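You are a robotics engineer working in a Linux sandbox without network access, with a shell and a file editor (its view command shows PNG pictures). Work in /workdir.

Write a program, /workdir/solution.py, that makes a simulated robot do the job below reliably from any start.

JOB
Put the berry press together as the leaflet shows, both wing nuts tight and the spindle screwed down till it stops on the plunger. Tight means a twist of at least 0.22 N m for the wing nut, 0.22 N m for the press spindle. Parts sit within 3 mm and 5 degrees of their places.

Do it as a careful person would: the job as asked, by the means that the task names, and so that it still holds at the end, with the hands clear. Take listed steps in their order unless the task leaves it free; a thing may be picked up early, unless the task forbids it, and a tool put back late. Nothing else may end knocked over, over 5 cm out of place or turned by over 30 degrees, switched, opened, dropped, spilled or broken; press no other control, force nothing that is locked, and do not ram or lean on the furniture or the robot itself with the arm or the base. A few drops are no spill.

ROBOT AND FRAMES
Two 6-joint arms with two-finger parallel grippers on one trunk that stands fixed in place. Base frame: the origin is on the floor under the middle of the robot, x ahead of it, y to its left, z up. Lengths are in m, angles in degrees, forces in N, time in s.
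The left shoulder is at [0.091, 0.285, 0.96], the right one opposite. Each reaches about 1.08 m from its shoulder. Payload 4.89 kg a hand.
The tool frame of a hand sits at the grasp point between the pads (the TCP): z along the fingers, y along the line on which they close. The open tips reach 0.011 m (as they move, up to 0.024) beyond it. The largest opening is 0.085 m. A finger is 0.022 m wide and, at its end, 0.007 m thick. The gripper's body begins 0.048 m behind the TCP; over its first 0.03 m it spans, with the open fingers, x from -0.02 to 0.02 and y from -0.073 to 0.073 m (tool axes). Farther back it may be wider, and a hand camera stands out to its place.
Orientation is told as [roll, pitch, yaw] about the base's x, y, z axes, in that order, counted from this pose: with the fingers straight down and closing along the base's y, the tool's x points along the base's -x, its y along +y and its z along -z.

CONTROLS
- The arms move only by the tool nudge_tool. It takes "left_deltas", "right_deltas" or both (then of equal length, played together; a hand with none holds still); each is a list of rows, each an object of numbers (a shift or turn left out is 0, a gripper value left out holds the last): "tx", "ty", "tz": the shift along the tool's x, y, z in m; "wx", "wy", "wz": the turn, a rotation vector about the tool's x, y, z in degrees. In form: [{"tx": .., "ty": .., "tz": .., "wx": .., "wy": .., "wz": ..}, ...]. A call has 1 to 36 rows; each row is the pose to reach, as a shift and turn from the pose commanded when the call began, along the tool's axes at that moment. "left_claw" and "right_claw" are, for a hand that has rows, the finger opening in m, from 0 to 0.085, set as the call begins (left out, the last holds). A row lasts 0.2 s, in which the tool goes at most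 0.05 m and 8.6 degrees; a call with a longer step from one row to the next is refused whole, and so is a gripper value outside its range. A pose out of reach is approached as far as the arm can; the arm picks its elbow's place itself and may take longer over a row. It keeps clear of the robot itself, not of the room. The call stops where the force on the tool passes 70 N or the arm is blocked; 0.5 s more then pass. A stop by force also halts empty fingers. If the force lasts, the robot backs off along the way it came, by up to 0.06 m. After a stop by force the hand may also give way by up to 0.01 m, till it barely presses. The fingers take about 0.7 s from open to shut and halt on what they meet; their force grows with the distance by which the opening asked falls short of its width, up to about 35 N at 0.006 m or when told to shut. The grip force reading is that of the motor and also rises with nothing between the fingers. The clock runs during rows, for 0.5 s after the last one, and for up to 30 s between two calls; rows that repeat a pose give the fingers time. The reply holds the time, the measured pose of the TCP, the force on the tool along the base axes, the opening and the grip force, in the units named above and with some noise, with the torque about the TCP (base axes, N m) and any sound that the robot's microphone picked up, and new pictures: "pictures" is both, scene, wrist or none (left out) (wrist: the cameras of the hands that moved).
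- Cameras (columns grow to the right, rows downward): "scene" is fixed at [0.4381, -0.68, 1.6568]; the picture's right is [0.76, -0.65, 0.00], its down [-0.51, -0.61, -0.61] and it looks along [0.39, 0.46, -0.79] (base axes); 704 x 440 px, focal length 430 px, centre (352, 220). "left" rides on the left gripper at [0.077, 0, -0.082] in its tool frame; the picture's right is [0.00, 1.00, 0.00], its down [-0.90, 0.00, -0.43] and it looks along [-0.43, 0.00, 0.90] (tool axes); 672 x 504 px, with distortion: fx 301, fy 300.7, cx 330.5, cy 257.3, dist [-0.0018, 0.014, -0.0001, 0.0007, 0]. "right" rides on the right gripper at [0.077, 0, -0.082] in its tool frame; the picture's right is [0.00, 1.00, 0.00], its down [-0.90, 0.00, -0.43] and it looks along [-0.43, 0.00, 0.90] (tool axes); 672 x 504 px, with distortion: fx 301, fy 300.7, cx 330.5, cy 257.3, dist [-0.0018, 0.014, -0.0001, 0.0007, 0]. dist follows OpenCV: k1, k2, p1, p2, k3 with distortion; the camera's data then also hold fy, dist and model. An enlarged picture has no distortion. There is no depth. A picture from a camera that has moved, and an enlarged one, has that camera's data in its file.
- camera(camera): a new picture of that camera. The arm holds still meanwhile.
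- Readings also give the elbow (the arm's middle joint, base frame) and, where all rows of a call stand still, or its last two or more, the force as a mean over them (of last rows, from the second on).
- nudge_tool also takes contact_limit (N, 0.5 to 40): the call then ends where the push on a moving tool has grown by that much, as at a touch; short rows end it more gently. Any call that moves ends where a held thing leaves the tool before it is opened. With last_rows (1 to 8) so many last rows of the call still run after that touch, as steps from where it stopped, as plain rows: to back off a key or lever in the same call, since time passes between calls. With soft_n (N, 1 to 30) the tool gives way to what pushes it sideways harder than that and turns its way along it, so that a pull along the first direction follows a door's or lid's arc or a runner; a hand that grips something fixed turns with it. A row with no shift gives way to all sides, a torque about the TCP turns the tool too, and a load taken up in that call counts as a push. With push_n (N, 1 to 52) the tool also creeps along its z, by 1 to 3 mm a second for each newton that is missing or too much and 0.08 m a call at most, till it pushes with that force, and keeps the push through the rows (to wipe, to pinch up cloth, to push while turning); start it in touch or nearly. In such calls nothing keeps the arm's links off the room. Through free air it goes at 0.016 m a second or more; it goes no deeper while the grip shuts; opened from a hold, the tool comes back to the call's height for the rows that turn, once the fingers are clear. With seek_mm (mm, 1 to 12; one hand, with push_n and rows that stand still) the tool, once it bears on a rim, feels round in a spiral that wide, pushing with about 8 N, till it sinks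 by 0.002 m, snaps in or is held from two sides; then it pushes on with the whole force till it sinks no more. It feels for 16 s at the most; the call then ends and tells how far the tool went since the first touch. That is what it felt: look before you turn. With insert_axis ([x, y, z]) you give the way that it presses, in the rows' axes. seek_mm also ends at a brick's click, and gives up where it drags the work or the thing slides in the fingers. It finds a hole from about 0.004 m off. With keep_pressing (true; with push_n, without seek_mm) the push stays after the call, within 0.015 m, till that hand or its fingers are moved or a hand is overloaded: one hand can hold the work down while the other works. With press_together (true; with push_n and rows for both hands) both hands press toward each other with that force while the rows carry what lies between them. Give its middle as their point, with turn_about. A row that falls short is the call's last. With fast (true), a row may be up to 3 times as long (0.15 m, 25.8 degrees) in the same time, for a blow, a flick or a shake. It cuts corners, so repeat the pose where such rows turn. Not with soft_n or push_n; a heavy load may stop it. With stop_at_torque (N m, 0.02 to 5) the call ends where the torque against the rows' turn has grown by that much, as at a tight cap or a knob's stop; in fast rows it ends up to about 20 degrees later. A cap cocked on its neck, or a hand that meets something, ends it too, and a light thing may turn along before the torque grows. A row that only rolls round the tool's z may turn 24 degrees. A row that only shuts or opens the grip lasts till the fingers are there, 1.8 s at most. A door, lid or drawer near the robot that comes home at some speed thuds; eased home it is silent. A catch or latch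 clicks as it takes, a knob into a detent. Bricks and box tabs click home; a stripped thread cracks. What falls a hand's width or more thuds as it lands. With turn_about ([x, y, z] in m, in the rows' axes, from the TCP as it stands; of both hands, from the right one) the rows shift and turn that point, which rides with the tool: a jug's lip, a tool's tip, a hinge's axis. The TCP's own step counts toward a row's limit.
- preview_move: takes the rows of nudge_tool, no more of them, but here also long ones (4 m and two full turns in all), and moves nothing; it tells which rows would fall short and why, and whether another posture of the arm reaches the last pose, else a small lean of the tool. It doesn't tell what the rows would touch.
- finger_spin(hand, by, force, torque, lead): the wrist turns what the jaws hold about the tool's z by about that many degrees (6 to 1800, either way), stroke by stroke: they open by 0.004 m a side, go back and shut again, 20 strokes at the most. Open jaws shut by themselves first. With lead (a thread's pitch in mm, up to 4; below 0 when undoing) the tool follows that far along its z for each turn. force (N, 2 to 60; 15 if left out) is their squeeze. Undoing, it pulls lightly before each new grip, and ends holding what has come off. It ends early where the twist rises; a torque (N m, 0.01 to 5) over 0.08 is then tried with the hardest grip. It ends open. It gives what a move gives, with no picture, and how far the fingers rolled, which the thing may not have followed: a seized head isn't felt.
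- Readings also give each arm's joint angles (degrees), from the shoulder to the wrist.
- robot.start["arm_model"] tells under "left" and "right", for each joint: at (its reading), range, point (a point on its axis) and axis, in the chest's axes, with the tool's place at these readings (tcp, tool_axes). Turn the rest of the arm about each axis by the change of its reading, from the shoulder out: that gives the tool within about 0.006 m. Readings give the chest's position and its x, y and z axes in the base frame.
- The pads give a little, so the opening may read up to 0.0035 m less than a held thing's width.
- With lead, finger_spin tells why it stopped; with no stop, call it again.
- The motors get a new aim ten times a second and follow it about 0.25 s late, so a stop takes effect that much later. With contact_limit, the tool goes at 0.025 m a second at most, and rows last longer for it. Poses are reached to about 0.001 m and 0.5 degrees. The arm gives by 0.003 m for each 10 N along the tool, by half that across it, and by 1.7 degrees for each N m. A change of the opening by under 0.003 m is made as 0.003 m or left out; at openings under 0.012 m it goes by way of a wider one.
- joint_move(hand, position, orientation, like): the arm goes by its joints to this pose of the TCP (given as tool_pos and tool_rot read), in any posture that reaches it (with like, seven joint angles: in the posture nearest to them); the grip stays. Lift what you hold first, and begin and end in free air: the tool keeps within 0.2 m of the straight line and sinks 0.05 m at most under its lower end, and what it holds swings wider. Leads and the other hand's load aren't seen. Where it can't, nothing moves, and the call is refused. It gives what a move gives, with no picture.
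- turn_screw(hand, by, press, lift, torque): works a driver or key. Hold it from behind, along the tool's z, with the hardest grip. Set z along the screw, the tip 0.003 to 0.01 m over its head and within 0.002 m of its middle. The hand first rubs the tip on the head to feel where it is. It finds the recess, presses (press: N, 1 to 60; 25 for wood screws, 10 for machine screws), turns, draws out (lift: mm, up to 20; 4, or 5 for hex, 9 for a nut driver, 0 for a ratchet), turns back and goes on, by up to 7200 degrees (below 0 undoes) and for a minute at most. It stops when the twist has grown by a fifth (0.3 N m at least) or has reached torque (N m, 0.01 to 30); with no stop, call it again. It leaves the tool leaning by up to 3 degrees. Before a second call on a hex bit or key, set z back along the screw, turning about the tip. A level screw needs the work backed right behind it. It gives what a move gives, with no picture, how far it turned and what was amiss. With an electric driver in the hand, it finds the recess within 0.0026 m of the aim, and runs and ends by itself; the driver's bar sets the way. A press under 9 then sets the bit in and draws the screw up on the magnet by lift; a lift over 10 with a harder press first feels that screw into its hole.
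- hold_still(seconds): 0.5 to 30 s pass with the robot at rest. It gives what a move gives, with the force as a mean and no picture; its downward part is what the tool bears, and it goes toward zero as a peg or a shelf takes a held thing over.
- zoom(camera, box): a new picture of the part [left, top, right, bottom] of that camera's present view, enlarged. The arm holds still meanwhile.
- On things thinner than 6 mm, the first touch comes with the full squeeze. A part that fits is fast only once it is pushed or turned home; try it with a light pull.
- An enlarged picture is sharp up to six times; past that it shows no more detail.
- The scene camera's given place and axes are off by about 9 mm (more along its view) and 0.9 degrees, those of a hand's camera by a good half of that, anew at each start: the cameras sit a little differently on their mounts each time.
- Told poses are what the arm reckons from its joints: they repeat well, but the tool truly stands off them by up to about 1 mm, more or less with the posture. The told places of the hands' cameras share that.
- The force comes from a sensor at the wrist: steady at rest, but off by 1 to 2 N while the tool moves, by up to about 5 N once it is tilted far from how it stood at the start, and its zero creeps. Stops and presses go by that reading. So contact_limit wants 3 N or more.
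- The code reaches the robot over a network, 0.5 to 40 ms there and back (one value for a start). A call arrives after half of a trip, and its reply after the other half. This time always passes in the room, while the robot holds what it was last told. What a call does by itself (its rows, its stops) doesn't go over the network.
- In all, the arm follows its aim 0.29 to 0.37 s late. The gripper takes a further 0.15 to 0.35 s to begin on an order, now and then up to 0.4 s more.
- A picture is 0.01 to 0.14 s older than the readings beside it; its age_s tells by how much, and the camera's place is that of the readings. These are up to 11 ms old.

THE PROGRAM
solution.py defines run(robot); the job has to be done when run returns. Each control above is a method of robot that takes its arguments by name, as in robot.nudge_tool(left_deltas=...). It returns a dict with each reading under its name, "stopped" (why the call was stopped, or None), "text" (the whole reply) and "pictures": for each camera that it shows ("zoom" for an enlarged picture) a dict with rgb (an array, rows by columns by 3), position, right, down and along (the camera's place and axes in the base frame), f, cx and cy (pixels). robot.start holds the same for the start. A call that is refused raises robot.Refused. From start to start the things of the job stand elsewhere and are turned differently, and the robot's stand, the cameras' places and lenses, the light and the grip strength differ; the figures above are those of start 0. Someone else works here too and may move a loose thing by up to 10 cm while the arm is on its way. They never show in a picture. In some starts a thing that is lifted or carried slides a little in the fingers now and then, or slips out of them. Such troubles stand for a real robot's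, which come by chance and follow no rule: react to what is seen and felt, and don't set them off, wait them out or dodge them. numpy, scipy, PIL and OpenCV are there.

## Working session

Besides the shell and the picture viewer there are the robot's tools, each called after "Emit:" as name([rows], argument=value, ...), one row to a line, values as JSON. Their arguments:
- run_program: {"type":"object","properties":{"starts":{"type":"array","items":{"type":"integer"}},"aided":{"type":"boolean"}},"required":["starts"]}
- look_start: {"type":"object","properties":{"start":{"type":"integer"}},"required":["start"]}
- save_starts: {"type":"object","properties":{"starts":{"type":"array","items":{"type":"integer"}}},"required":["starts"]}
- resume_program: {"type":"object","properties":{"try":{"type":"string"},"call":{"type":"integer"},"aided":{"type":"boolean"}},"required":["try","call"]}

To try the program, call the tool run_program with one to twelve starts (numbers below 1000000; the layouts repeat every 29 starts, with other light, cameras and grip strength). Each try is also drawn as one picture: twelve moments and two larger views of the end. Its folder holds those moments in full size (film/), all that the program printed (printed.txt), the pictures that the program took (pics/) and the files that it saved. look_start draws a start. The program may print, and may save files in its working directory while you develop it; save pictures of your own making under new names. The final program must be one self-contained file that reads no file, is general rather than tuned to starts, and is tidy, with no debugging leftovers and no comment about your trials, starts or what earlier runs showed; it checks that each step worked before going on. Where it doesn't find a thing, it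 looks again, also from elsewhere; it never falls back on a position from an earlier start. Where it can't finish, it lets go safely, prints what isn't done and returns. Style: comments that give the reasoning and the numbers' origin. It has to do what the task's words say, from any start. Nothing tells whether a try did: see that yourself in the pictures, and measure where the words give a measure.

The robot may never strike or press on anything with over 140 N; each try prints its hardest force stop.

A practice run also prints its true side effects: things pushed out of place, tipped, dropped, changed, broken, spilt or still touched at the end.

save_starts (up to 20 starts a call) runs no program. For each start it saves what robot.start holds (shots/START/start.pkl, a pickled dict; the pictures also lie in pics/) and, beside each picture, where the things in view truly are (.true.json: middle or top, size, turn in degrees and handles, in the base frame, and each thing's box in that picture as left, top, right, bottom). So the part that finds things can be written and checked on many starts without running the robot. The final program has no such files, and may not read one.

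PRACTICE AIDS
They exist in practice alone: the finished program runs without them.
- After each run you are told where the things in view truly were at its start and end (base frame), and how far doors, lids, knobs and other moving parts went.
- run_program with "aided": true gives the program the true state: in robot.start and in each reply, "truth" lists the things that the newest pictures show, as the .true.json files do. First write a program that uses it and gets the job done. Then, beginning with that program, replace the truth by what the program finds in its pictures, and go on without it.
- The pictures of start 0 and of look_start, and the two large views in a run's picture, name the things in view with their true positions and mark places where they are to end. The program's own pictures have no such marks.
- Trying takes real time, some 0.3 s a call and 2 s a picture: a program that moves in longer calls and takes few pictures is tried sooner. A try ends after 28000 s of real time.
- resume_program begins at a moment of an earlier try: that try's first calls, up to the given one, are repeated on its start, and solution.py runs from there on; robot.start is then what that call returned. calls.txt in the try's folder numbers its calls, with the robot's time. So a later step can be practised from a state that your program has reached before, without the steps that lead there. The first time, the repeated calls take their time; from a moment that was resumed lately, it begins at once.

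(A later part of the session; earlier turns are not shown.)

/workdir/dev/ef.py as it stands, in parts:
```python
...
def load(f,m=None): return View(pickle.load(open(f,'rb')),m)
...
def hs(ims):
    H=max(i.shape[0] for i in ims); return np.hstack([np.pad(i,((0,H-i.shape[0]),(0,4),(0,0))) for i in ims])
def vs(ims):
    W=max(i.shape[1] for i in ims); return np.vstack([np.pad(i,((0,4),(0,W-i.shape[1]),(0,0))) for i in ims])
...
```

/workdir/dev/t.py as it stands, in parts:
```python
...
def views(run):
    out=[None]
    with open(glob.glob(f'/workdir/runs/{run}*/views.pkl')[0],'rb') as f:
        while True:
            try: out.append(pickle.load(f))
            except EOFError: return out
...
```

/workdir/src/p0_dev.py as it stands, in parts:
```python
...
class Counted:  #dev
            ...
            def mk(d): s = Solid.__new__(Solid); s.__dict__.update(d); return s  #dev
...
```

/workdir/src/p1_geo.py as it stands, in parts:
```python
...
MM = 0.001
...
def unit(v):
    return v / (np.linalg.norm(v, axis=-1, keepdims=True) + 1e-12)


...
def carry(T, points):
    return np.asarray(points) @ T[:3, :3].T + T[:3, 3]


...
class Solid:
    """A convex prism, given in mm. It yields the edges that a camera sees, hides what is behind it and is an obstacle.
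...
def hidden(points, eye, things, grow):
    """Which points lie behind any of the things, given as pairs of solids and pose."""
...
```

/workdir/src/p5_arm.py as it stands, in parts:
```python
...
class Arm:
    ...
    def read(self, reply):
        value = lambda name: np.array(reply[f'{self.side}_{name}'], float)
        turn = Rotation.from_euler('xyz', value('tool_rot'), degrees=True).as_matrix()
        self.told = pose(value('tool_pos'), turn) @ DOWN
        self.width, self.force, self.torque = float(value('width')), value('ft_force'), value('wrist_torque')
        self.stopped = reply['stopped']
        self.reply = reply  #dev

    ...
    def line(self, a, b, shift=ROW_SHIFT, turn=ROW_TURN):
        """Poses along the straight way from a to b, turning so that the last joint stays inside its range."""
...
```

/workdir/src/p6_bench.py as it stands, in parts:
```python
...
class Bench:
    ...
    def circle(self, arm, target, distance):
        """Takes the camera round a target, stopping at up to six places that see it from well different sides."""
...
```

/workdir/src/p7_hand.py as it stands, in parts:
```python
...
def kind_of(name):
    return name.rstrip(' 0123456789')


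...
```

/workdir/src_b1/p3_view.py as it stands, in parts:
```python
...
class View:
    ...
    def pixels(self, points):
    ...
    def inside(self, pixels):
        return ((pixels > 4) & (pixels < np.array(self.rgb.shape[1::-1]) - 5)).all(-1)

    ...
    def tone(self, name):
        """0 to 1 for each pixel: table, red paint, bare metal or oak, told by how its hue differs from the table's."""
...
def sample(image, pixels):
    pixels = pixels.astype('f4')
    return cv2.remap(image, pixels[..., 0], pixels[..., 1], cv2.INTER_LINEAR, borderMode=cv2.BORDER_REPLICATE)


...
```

```bash
cd /workdir; cat dev/t.py dev/sv.py dev/ov.py dev/build.py dev/lg.sh dev/tr.py; nproc; free -g; ls runs/027_start3
```

```text
import sys,pickle,time,glob
exec(''.join(open(f).read() for f in sorted(glob.glob('/workdir/src/p[0-9]*.py'))))
sys.path.insert(0,'/workdir/dev')
np.set_printoptions(precision=2,suppress=True,linewidth=170)
from ef import hs,vs
def toolpose(st,h): return pose(st[h+'_tool_pos'],Rotation.from_euler('xyz',st[h+'_tool_rot'],degrees=True).as_matrix())@DOWN
def loadv(f,mount=np.zeros(6)):
    p=pickle.load(open(f,'rb')); h=p['cam']; st=p['state']
    return View(p,(gripper(round(st[h+'_width']*1000)),toolpose(st,h)),mount)
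def draw(v,P,col=(0,255,0),sc=1,im=None):
    if im is None: im=cv2.resize(v.rgb[:,:,::-1],None,fx=sc,fy=sc,interpolation=cv2.INTER_CUBIC)
    for u in (v.pixels(P)+.5)*sc-.5:
        if 0<=u[0]<im.shape[1]-1 and 0<=u[1]<im.shape[0]-1: im[int(round(u[1])),int(round(u[0]))]=col; im[int(round(u[1])),int(round(u[0]))+1]=col
    return im
def show(T): return np.r_[T[:3,3]*1000,rotvec(T)]
def views(run):
    out=[None]
    with open(glob.glob(f'/workdir/runs/{run}*/views.pkl')[0],'rb') as f:
        while True:
            try: out.append(pickle.load(f))
            except EOFError: return out
def mk(p,mount=None,wood=None):
    p=dict(p); p['rgb']=cv2.imdecode(p['jpg'],1)[:,:,::-1].copy()
    return View(p,(gripper(round(max(p['width'],0)*1000))[:7],p['tool']),p['mount'] if mount is None else mount,p['wood'] if wood is None else wood)
def tune(name,groups,build,p,doubt,steps=(1,.5,.25,.12)):
    """groups: list of [views, pose, others]"""
    def ev(p,groups):
        S=build(*p); sc=[]; out=[]
        for V,g,others in groups:
            e=lambda v,T:visible_edges(v,S,T,others)
            T,q,_=fit_edges(V,e,g,doubt,reach=1*MM); out.append((T,q))
            for v in V:
                P,D=e(v,T); P=carry(T,P); f,n,c=seek_edges(v,P,D@T[:3,:3].T,3,False); sc.append((np.exp(-(((v.pixels(P)-f)*n).sum(1)/1.2)**2)*c).mean())
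        return np.mean(sc),out
    p=np.array(p,float); best,o=ev(p,groups)
    for st in steps:
      for rep in range(2):
        for i in range(len(p)):
            for d in(st,-st):
                while True:
                    r=p.copy(); r[i]+=d; s,oo=ev(r,groups)
                    if s>best+1e-3: best,p,o=s,r,oo
                    else: break
    print(name,p,round(best,2)); [print('   ',show(T),round(q,2)) for T,q in o]; return build(*p),o
# sv.py run cols scale n n n
exec(open('/workdir/dev/t.py').read())
P=views(sys.argv[1]); cols=int(sys.argv[2]); sc=float(sys.argv[3]); ims=[]
for n in sys.argv[4:]:
    im=cv2.resize(cv2.imdecode(P[int(n)]['jpg'],1),None,fx=sc,fy=sc,interpolation=cv2.INTER_AREA); cv2.putText(im,n,(4,16),0,.6,(0,255,255),2); ims.append(im)
cv2.imwrite('/workdir/v/a.png',vs([hs(ims[i:i+cols]) for i in range(0,len(ims),cols)]))
# ov.py run model 'x y z wx wy wz' n n ... : overlay
exec(open('/workdir/dev/t.py').read())
P=views(sys.argv[1]); S=eval(sys.argv[2]); p=np.array(sys.argv[3].strip('[]').split(),float); T=pose(p[:3]/1000,p[3:])
ims=[]
for n in sys.argv[4:]:
    v=mk(P[int(n)]); ims.append(draw(v,carry(T,visible_edges(v,S,T)[0])))
cv2.imwrite('/workdir/v/a.png',hs(ims))
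# build.py [final] [extra.py ...] [run:step]
import sys,glob,re,base64,pickle
fs=sorted(glob.glob('/workdir/src/p[1-9]*.py'))
extra=[a for a in sys.argv[1:] if a.endswith('.py')]
if 'final' in sys.argv:
    s=''.join(l for f in fs for l in open(f) if not l.rstrip().endswith('#dev'))
else:
    s=open(fs[0]).read()+open('/workdir/src/p0_dev.py').read()+''.join(open(f).read() for f in fs[1:]+extra)
    for a in sys.argv[1:]:
        if ':' in a:
            r,k=a.split(':'); f=glob.glob(f'/workdir/runs/{r}*/state{k}.pkl')[0]; b=open(f,'rb').read()
            s=s.replace('STATE = None','STATE = %r'%base64.b64encode(b)); print('resume',f.split('/')[-2],'call',pickle.loads(b)['n'])
open('/workdir/solution.py','w').write(s.rstrip()+'\n'); compile(s,'solution.py','exec'); print(s.count('\n'),'lines')
#!/bin/bash
# lg.sh run [tail] : the log without arm lines
for d in /workdir/runs/$1 /workdir/runs/$1_*; do [ -d $d ] || continue; echo == $(basename $d) $(cut -c1-70 $d/printed.txt); grep -v "^   [rl] [t#]\|^  File\|^    \|GAVE UP\|run_path" $d/log.txt | sed 's/  */ /g;s/np.float64//g' | cut -c1-140 | tail -${2:-60}; done
import pickle,sys,glob,numpy as np
def truth(run):
    f=open(glob.glob(f'/workdir/runs/{run}*/truth.pkl')[0],'rb'); L=[]
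    while True:
        try: L.append(pickle.load(f))
        except EOFError: return L
if sys.argv[0].endswith('tr.py'):
  for run in sys.argv[2:]:
    print('==',run); seen={}
    for n,pic,T in truth(run):
        for t in T:
            if not any(k in t['name'] for k in sys.argv[1].split(',')): continue
            key=(t['name'],); c=np.array(t['centre'])
            old=seen.setdefault(t['name'],[])
            if all(np.linalg.norm(c-o)>.004 for o in old):
                old.append(c); print('  #%d p%d'%(n,pic),t['name'][-7:],t['centre'],t['yaw'],t.get('tilt'))
2
               total        used        free      shared  buff/cache   available
Mem:               3           0           3           0           0           3
Swap:              0           0           0
calls.txt
drops.pkl
film
film.png
log.txt
pics
printed.txt
solution.py
truth.pkl
views.pkl
```

```bash
cd /workdir; cat > dev/dr.py <<'E'
exec(open('/workdir/dev/t.py').read())
def drops(run):
    out=[]
    with open(f'/workdir/runs/{run}/drops.pkl','rb') as f:
        while True:
            try: r=pickle.load(f)
            except EOFError: return out
            def mks(d): s=Solid.__new__(Solid); s.__dict__.update(d); return s
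            r['things']={n:([mks(d) for d in s],T) for n,(s,T) in r['things'].items()}; out.append(r)
E
cat > /tmp/a.py <<'E'
exec(open('/workdir/dev/dr.py').read())
for s in (3,4,5,11):
    run=f'027_start{s}'; P=views(run); ims=[]
    for i,r in enumerate(drops(run)):
        print(s,i,r['name'],r['wide'],r['close'],r.get('truth',{}).get('centre'))
        n=(r['close'] or r['wide'])[min(2,len(r['close'])-1)]
        im=cv2.resize(cv2.imdecode(P[n]['jpg'],1),(400,300),interpolation=cv2.INTER_AREA); cv2.putText(im,f"{s}:{i} {r['name']} p{n}",(4,16),0,.5,(0,255,255),2); ims.append(im)
    while len(ims)%5: ims.append(ims[0]*0)
    cv2.imwrite(f'/workdir/v/d{s}.png',vs([hs(ims[i:i+5]) for i in range(0,len(ims),5)]))
E
python /tmp/a.py
```

```text
3 0 wing nut 0 [59, 60, 61, 62, 63, 64] [65, 66, 67, 68, 69, 70] None
3 1 wing nut 1 [75, 76, 77, 78, 79, 80] [81, 82, 83, 84, 85, 86] None
3 2 stave 4 [89, 90, 91, 92, 93, 94] [95, 96, 97, 98, 99, 100] [0.701, -0.142, 0.83]
3 3 stave 6 [103, 104, 105, 106, 107, 108] [109, 110, 111, 112, 113, 114] [0.89, -0.266, 0.79]
3 4 stave 5 [117, 118, 119, 120, 121, 122] [123, 124, 125, 126, 127, 128] [0.807, 0.101, 0.778]
3 5 stave 7 [131, 132, 133, 134, 135, 136] [137, 138, 139, 140, 141, 142] [0.829, -0.092, 0.791]
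3 6 spindle [147, 148, 149, 150, 151, 152] [153, 154, 155, 156, 157, 158] None
3 7 plunger [163, 164, 165, 166, 167, 168] [169, 170, 171, 172, 173, 174] [0.783, -0.501, 0.772]
3 8 hoop [179, 180, 181, 182, 183, 184] [185, 186, 187, 188, 189, 190] [0.689, -0.275, 0.786]
3 9 crossbar [195, 196, 197, 198, 199, 200] [201, 202, 203, 204, 205, 206] [0.974, -0.32, 0.753]
4 0 wing nut 0 [59, 60, 61, 62, 63, 64] [65, 66, 67, 68, 69, 70] None
4 1 wing nut 1 [75, 76, 77, 78, 79, 80] [81, 82, 83, 84, 85, 86] None
4 2 stave 6 [89, 90, 91, 92, 93, 94] [95, 96, 97, 98, 99, 100] [0.807, -0.301, 0.746]
4 3 stave 4 [103, 104, 105, 106, 107, 108] [109, 110, 111, 112, 113, 114] [0.835, 0.021, 0.751]
4 4 stave 7 [117, 118, 119, 120, 121, 122] [123, 124, 125, 126, 127, 128] [0.692, 0.233, 0.816]
4 5 stave 5 [131, 132, 133, 134, 135, 136] [137, 138, 139, 140, 141, 142] [0.675, 0.043, 0.775]
4 6 spindle [147, 148, 149, 150, 151, 152] [153, 154, 155, 156, 157, 158] None
4 7 hoop [166, 167, 168, 169, 170, 171] [172, 173, 174, 175, 176, 177] [0.714, -0.357, 0.747]
4 8 crossbar [182, 183, 184, 185, 186, 187] [188, 189, 190, 191, 192, 193] [0.817, -0.32, 0.765]
5 0 wing nut 0 [61, 62, 63, 64, 65, 66] [67, 68, 69, 70, 71, 72] None
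5 1 stave 4 [77, 78, 79, 80, 81, 82] [83, 84, 85, 86, 87, 88] [1.013, -0.274, 0.746]
5 2 stave 6 [91, 92, 93, 94, 95, 96] [97, 98, 99, 100, 101, 102] [0.888, -0.467, 0.79]
5 3 stave 5 [105, 106, 107, 108, 109, 110] [111, 112, 113, 114, 115, 116] [0.793, 0.057, 0.79]
5 4 stave 7 [119, 120, 121, 122, 123, 124] [125, 126, 127, 128, 129, 130] [0.855, -0.402, 0.746]
5 5 spindle [135, 136, 137, 138, 139, 140] [141, 142, 143, 144, 145, 146] None
5 6 plunger [151, 152, 153, 154, 155, 156] [157, 158, 159, 160, 161, 162] [1.028, -0.392, 0.772]
5 7 crossbar [170, 171, 172, 173, 174, 175] [176, 177, 178, 179, 180, 181] [0.919, -0.593, 0.755]
11 0 wing nut 0 [61, 62, 63, 64, 65, 66] [67, 68, 69, 70, 71, 72] None
11 1 wing nut 1 [77, 78, 79, 80, 81, 82] [83, 84, 85, 86, 87, 88] None
11 2 stave 4 [91, 92, 93, 94, 95, 96] [97, 98, 99, 100, 101, 102] [0.891, -0.155, 0.83]
11 3 stave 6 [105, 106, 107, 108, 109, 110] [111, 112, 113, 114, 115, 116] [0.95, -0.185, 0.78]
11 4 stave 5 [119, 120, 121, 122, 123, 124] [125, 126, 127, 128, 129, 130] [0.817, 0.075, 0.746]
11 5 stave 7 [133, 134, 135, 136, 137, 138] [139, 140, 141, 142, 143, 144] [0.724, -0.204, 0.786]
11 6 spindle [149, 150, 151, 152, 153, 154] [155, 156, 157, 158, 159, 160] None
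11 7 plunger [165, 166, 167, 168, 169, 170] [171, 172, 173, 174, 175, 176] [0.838, -0.46, 0.806]
11 8 crossbar [183, 184, 185, 186, 187, 188] [189, 190, 191, 192, 193, 194] [0.807, 0.091, 0.759]
```

View /workdir/v/d3.png

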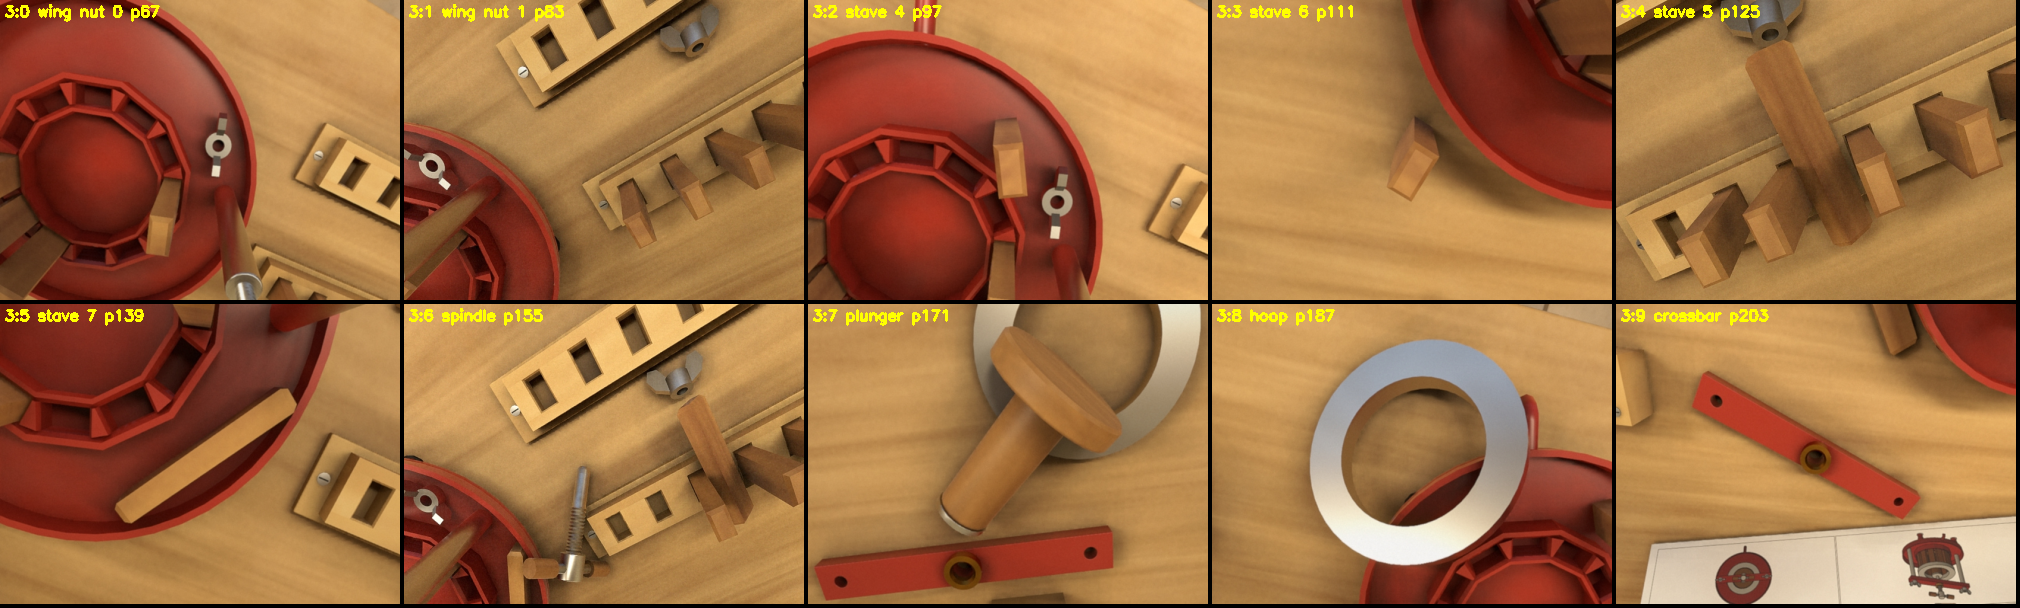

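View /workdir/v/d4.png

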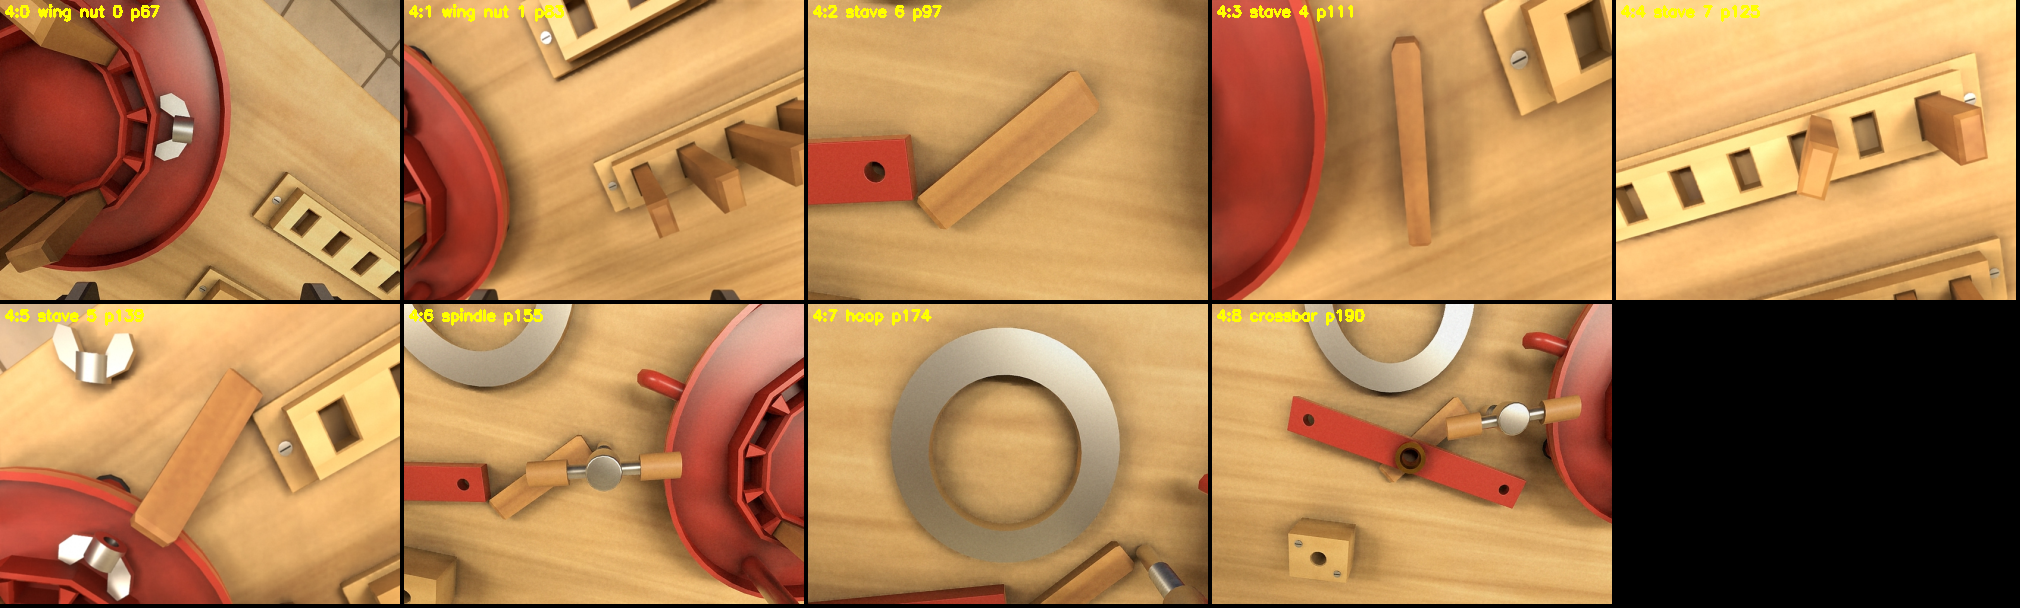

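View /workdir/v/d5.png

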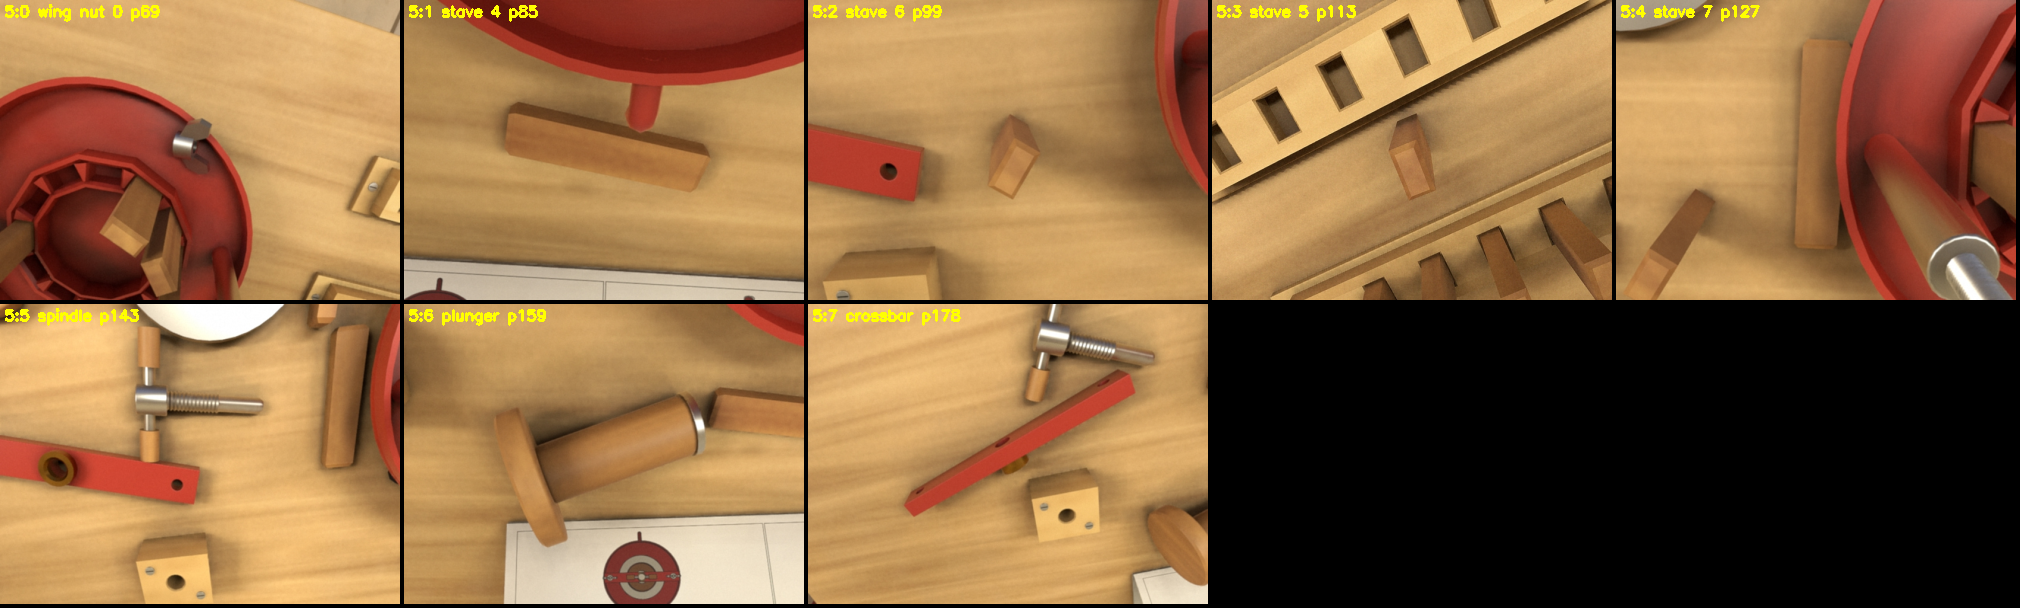

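View /workdir/v/d11.png

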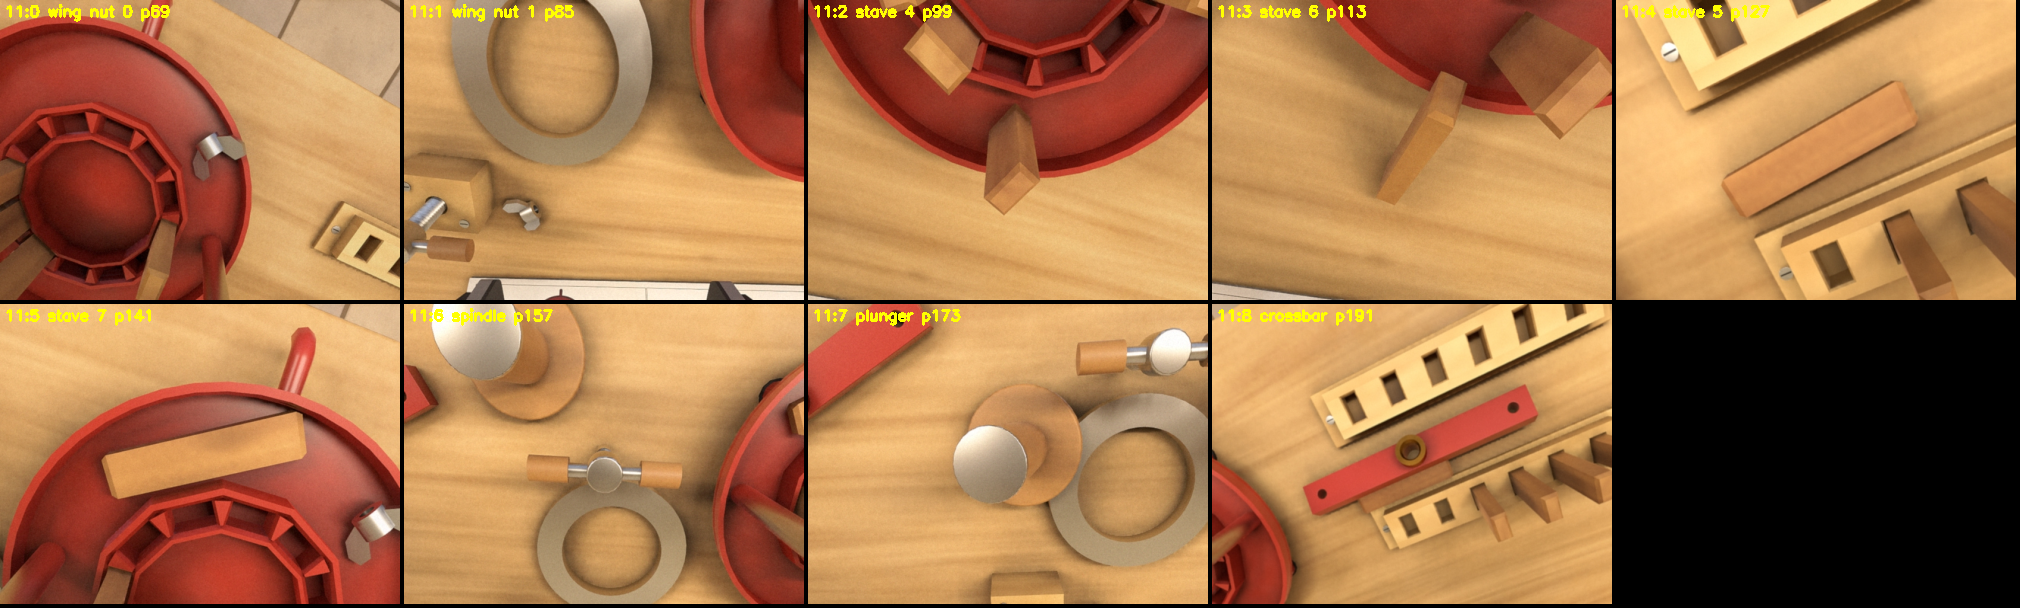

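```bash
cd /workdir; cat > /tmp/a.py <<'E'
exec(open('/workdir/dev/dr.py').read())
ims=[]
for s,ns in ((4,(111,97,139)),(11,(127,141)),(5,(143,))):
    P=views(f'027_start{s}')
    for n in ns: ims.append(cv2.imdecode(P[n]['jpg'],1))
print([i.shape for i in ims])
cv2.imwrite('/workdir/v/a.png',vs([hs(ims[:3]),hs(ims[3:])]))
E
python /tmp/a.py
```

```text
[(506, 672, 3), (506, 672, 3), (506, 672, 3), (506, 672, 3), (506, 672, 3), (506, 672, 3)]
```

View /workdir/v/a.png

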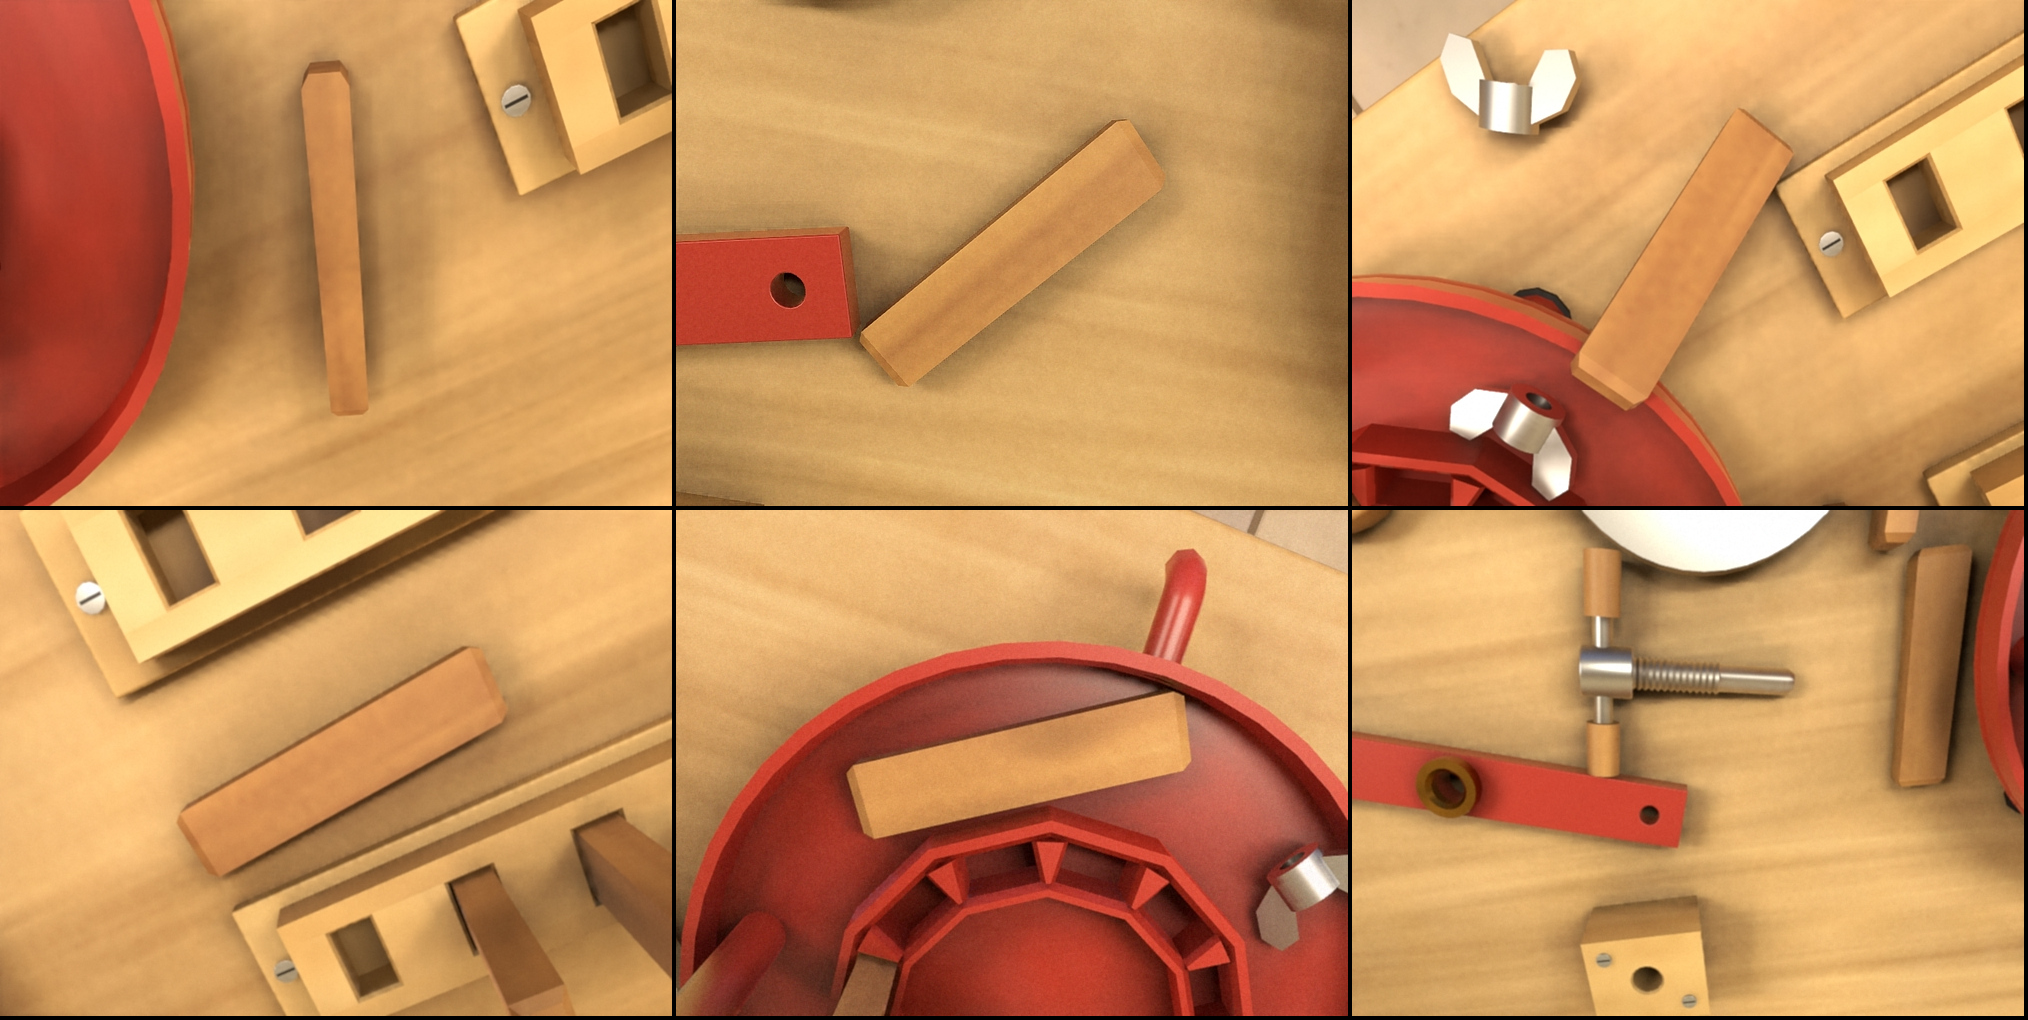

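```bash
cd /workdir; cat > /tmp/a.py <<'E'
exec(open('/workdir/dev/dr.py').read())
ims=[]
for s,i,t in ((11,5,'oak'),(11,4,'oak'),(3,4,'oak'),(5,4,'oak'),(4,2,'oak'),(5,6,'oak'),(4,0,'metal'),(5,0,'metal'),(3,6,'metal'),(11,1,'metal')):
    run=f'027_start{s}'; P=views(run); r=drops(run)[i]; v=mk(P[r['wide'][2]])
    im=v.rgb[:,:,::-1].copy(); m=(v.tone(t)*255).astype('u1')
    ims.append(cv2.resize(np.vstack([im,np.dstack([m]*3)]),None,fx=.6,fy=.6,interpolation=cv2.INTER_AREA))
cv2.imwrite('/workdir/v/a.png',vs([hs(ims[:5]),hs(ims[5:])]))
print(r.keys(), drops('027_start4')[3]['truth'])
E
python /tmp/a.py
```

```text
dict_keys(['name', 'G', 'things', 'table', 'top', 'wide', 'close']) {'name': 'oak stave', 'centre': [0.835, 0.021, 0.751], 'size': [0.012, 0.022, 0.1], 'yaw': -113.0, 'tilt': 90, 'foot_top_z': [0.74, 0.762]}
```

View /workdir/v/a.png

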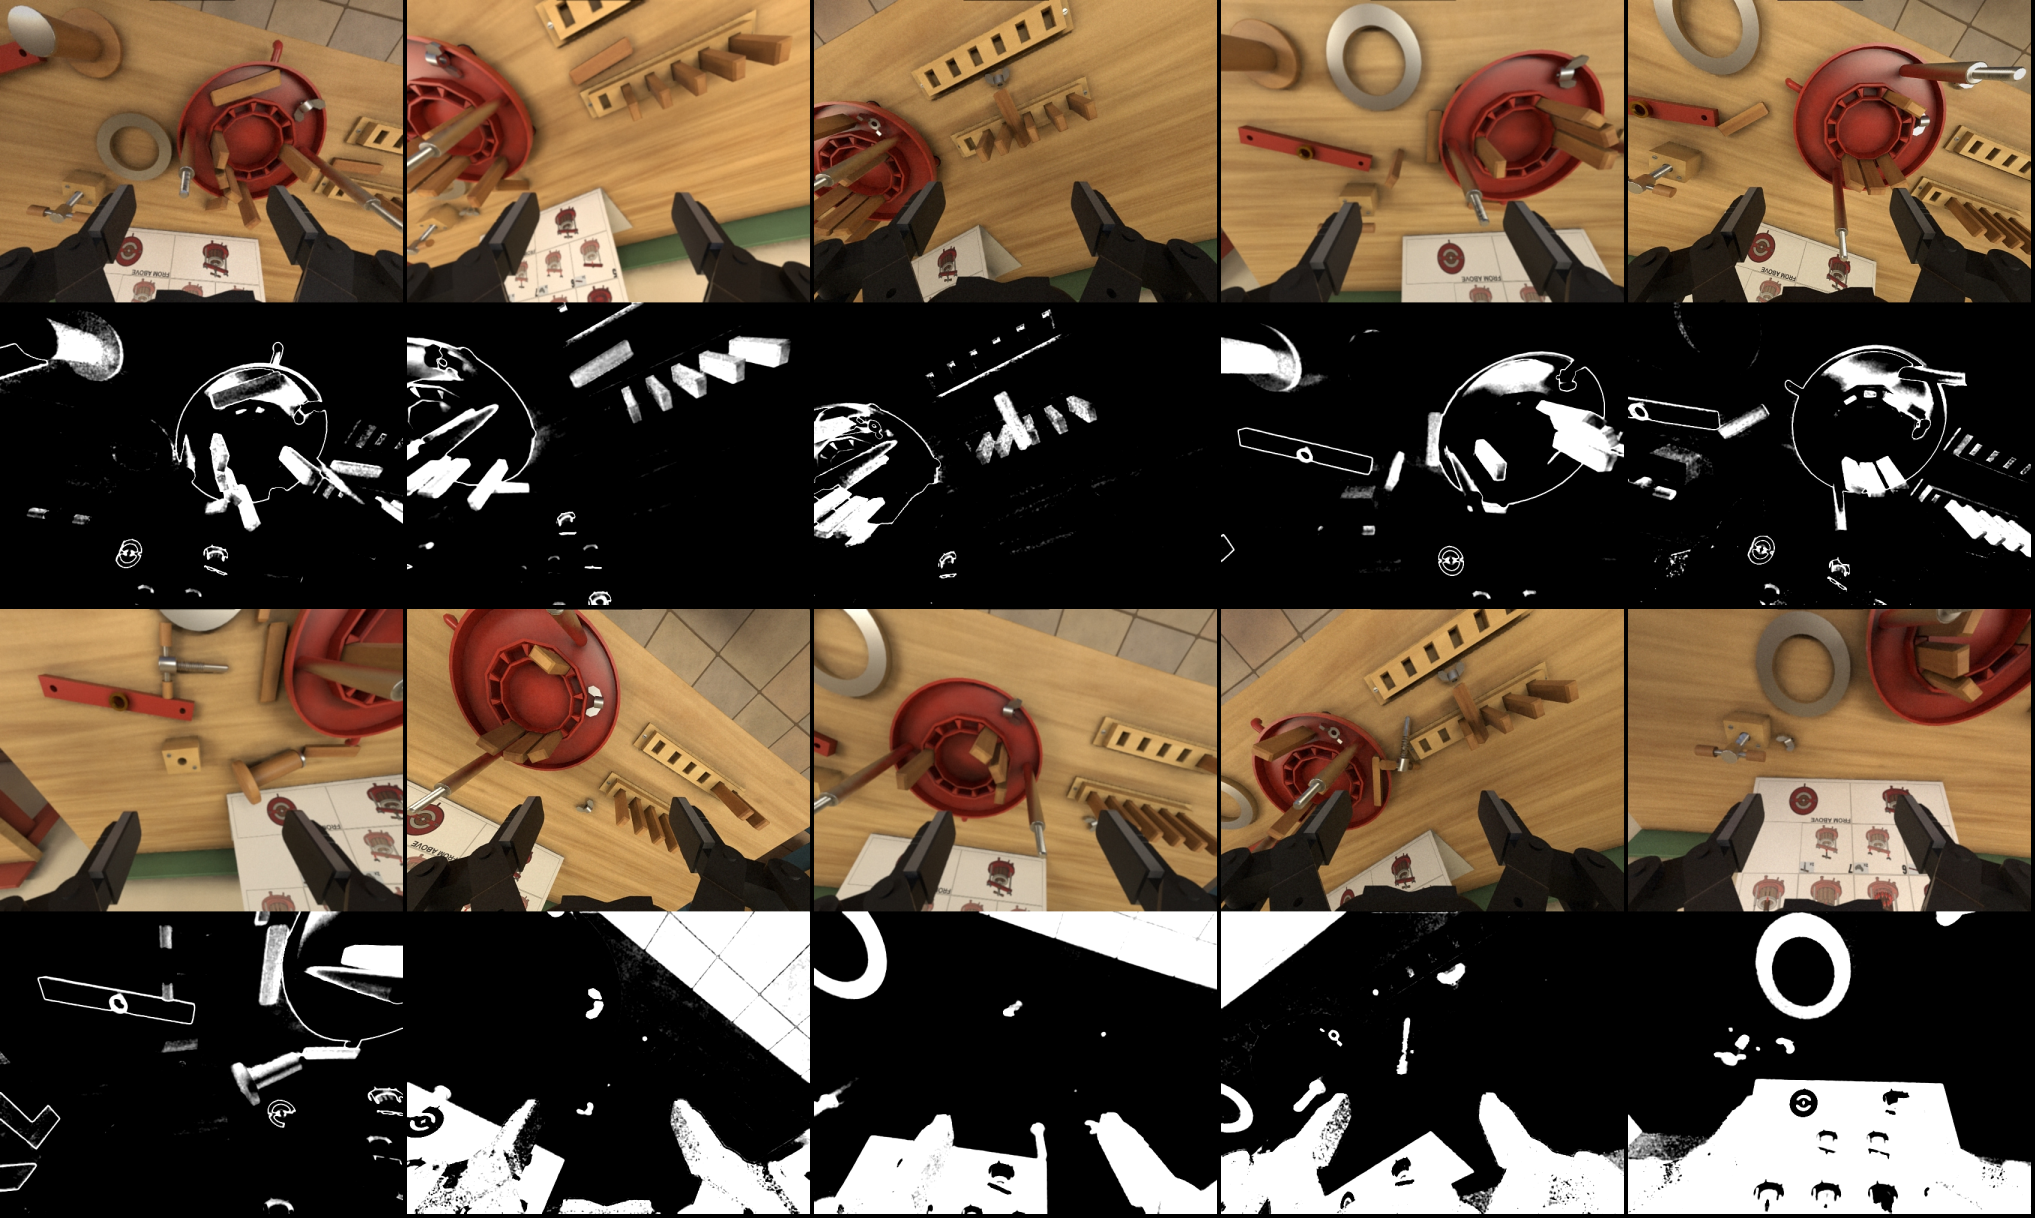

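```bash
cd /workdir; cat > /tmp/a.py <<'E'
exec(open('/workdir/dev/dr.py').read())
cols=dict(table=(0,200,200),stave=(0,255,0),pan=(0,0,255),rack=(255,120,0),plunger=(255,0,255),fallen=(255,255,255))
ims=[]
for s in (3,4,5,11):
  run=f'027_start{s}'; P=views(run); D=drops(run)
  for side in ('right','left'):
    im=np.zeros((450,500,3),'u1')
    for r in D:
      if kind_of(r['name']) not in('stave',): continue
      for n in r['wide']:
        if P[n]['side']!=side: continue
        v=mk(P[n]); th=r['things']; rng=np.random.default_rng(n)
        def put(pts,c,ign):
            if not len(pts): return
            ok=v.inside(v.pixels(pts))&~hidden(pts+2*MM*unit(v.eye-pts),v.eye,[v.hand]+[t for k,t in th.items() if k not in ign+['table']],2*MM)
            h=(sample(v.colour,v.pixels(pts[ok])[None])[0][:,:2]-v.wood) if ok.any() else []
            for a,b in h: cv2.circle(im,(int(100+a*400),int(150-b*400)),0,c,-1)
        put(np.c_[rng.uniform(.72,.95,150),rng.uniform(-.6,.3,150),np.full(150,r['table'])],cols['table'],[])
        a=rng.uniform(0,6.28,300); q=rng.uniform(.075,.11,300); put(carry(th['pan'][1],np.c_[q*np.cos(a),q*np.sin(a),0*a+.04]),cols['pan'],['pan'])
        for k,(S,T) in th.items():
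            if S[0].corners.shape==(8,3) and kind_of(k)=='stave' and len(S)==2: put(carry(T,np.c_[np.zeros((12,2)),np.linspace(.04,.099,12)]),cols['stave'],[k])
            if kind_of(k)=='rack': put(carry(T,np.c_[rng.uniform(-.11,.11,30),rng.choice([-.017,.017],30),np.full(30,.026)]),cols['rack'],[k])
        put(carry(th['plunger'][1],np.c_[.03*np.cos(a),.03*np.sin(a),0*a+.0155][:30]),cols['plunger'],['plunger'])
        if 'truth' in r: put(np.array(r['truth']['centre'])+rng.normal(0,.0015,(25,3)),cols['fallen'],[])
    for a in np.arange(-.2,1,.1): cv2.line(im,(int(100+a*400),0),(int(100+a*400),450 if abs(a)<.01 else 6),(90,90,90))
    for a in np.arange(-.7,.4,.1): cv2.line(im,(0,int(150-a*400)),(500 if abs(a)<.01 else 6,int(150-a*400)),(90,90,90))
    cv2.putText(im,f'{s} {side}',(380,20),0,.6,(255,255,255)); ims.append(im)
cv2.imwrite('/workdir/v/a.png',vs([hs(ims[:4]),hs(ims[4:])]))
E
python /tmp/a.py
```

```text
(no output)
```

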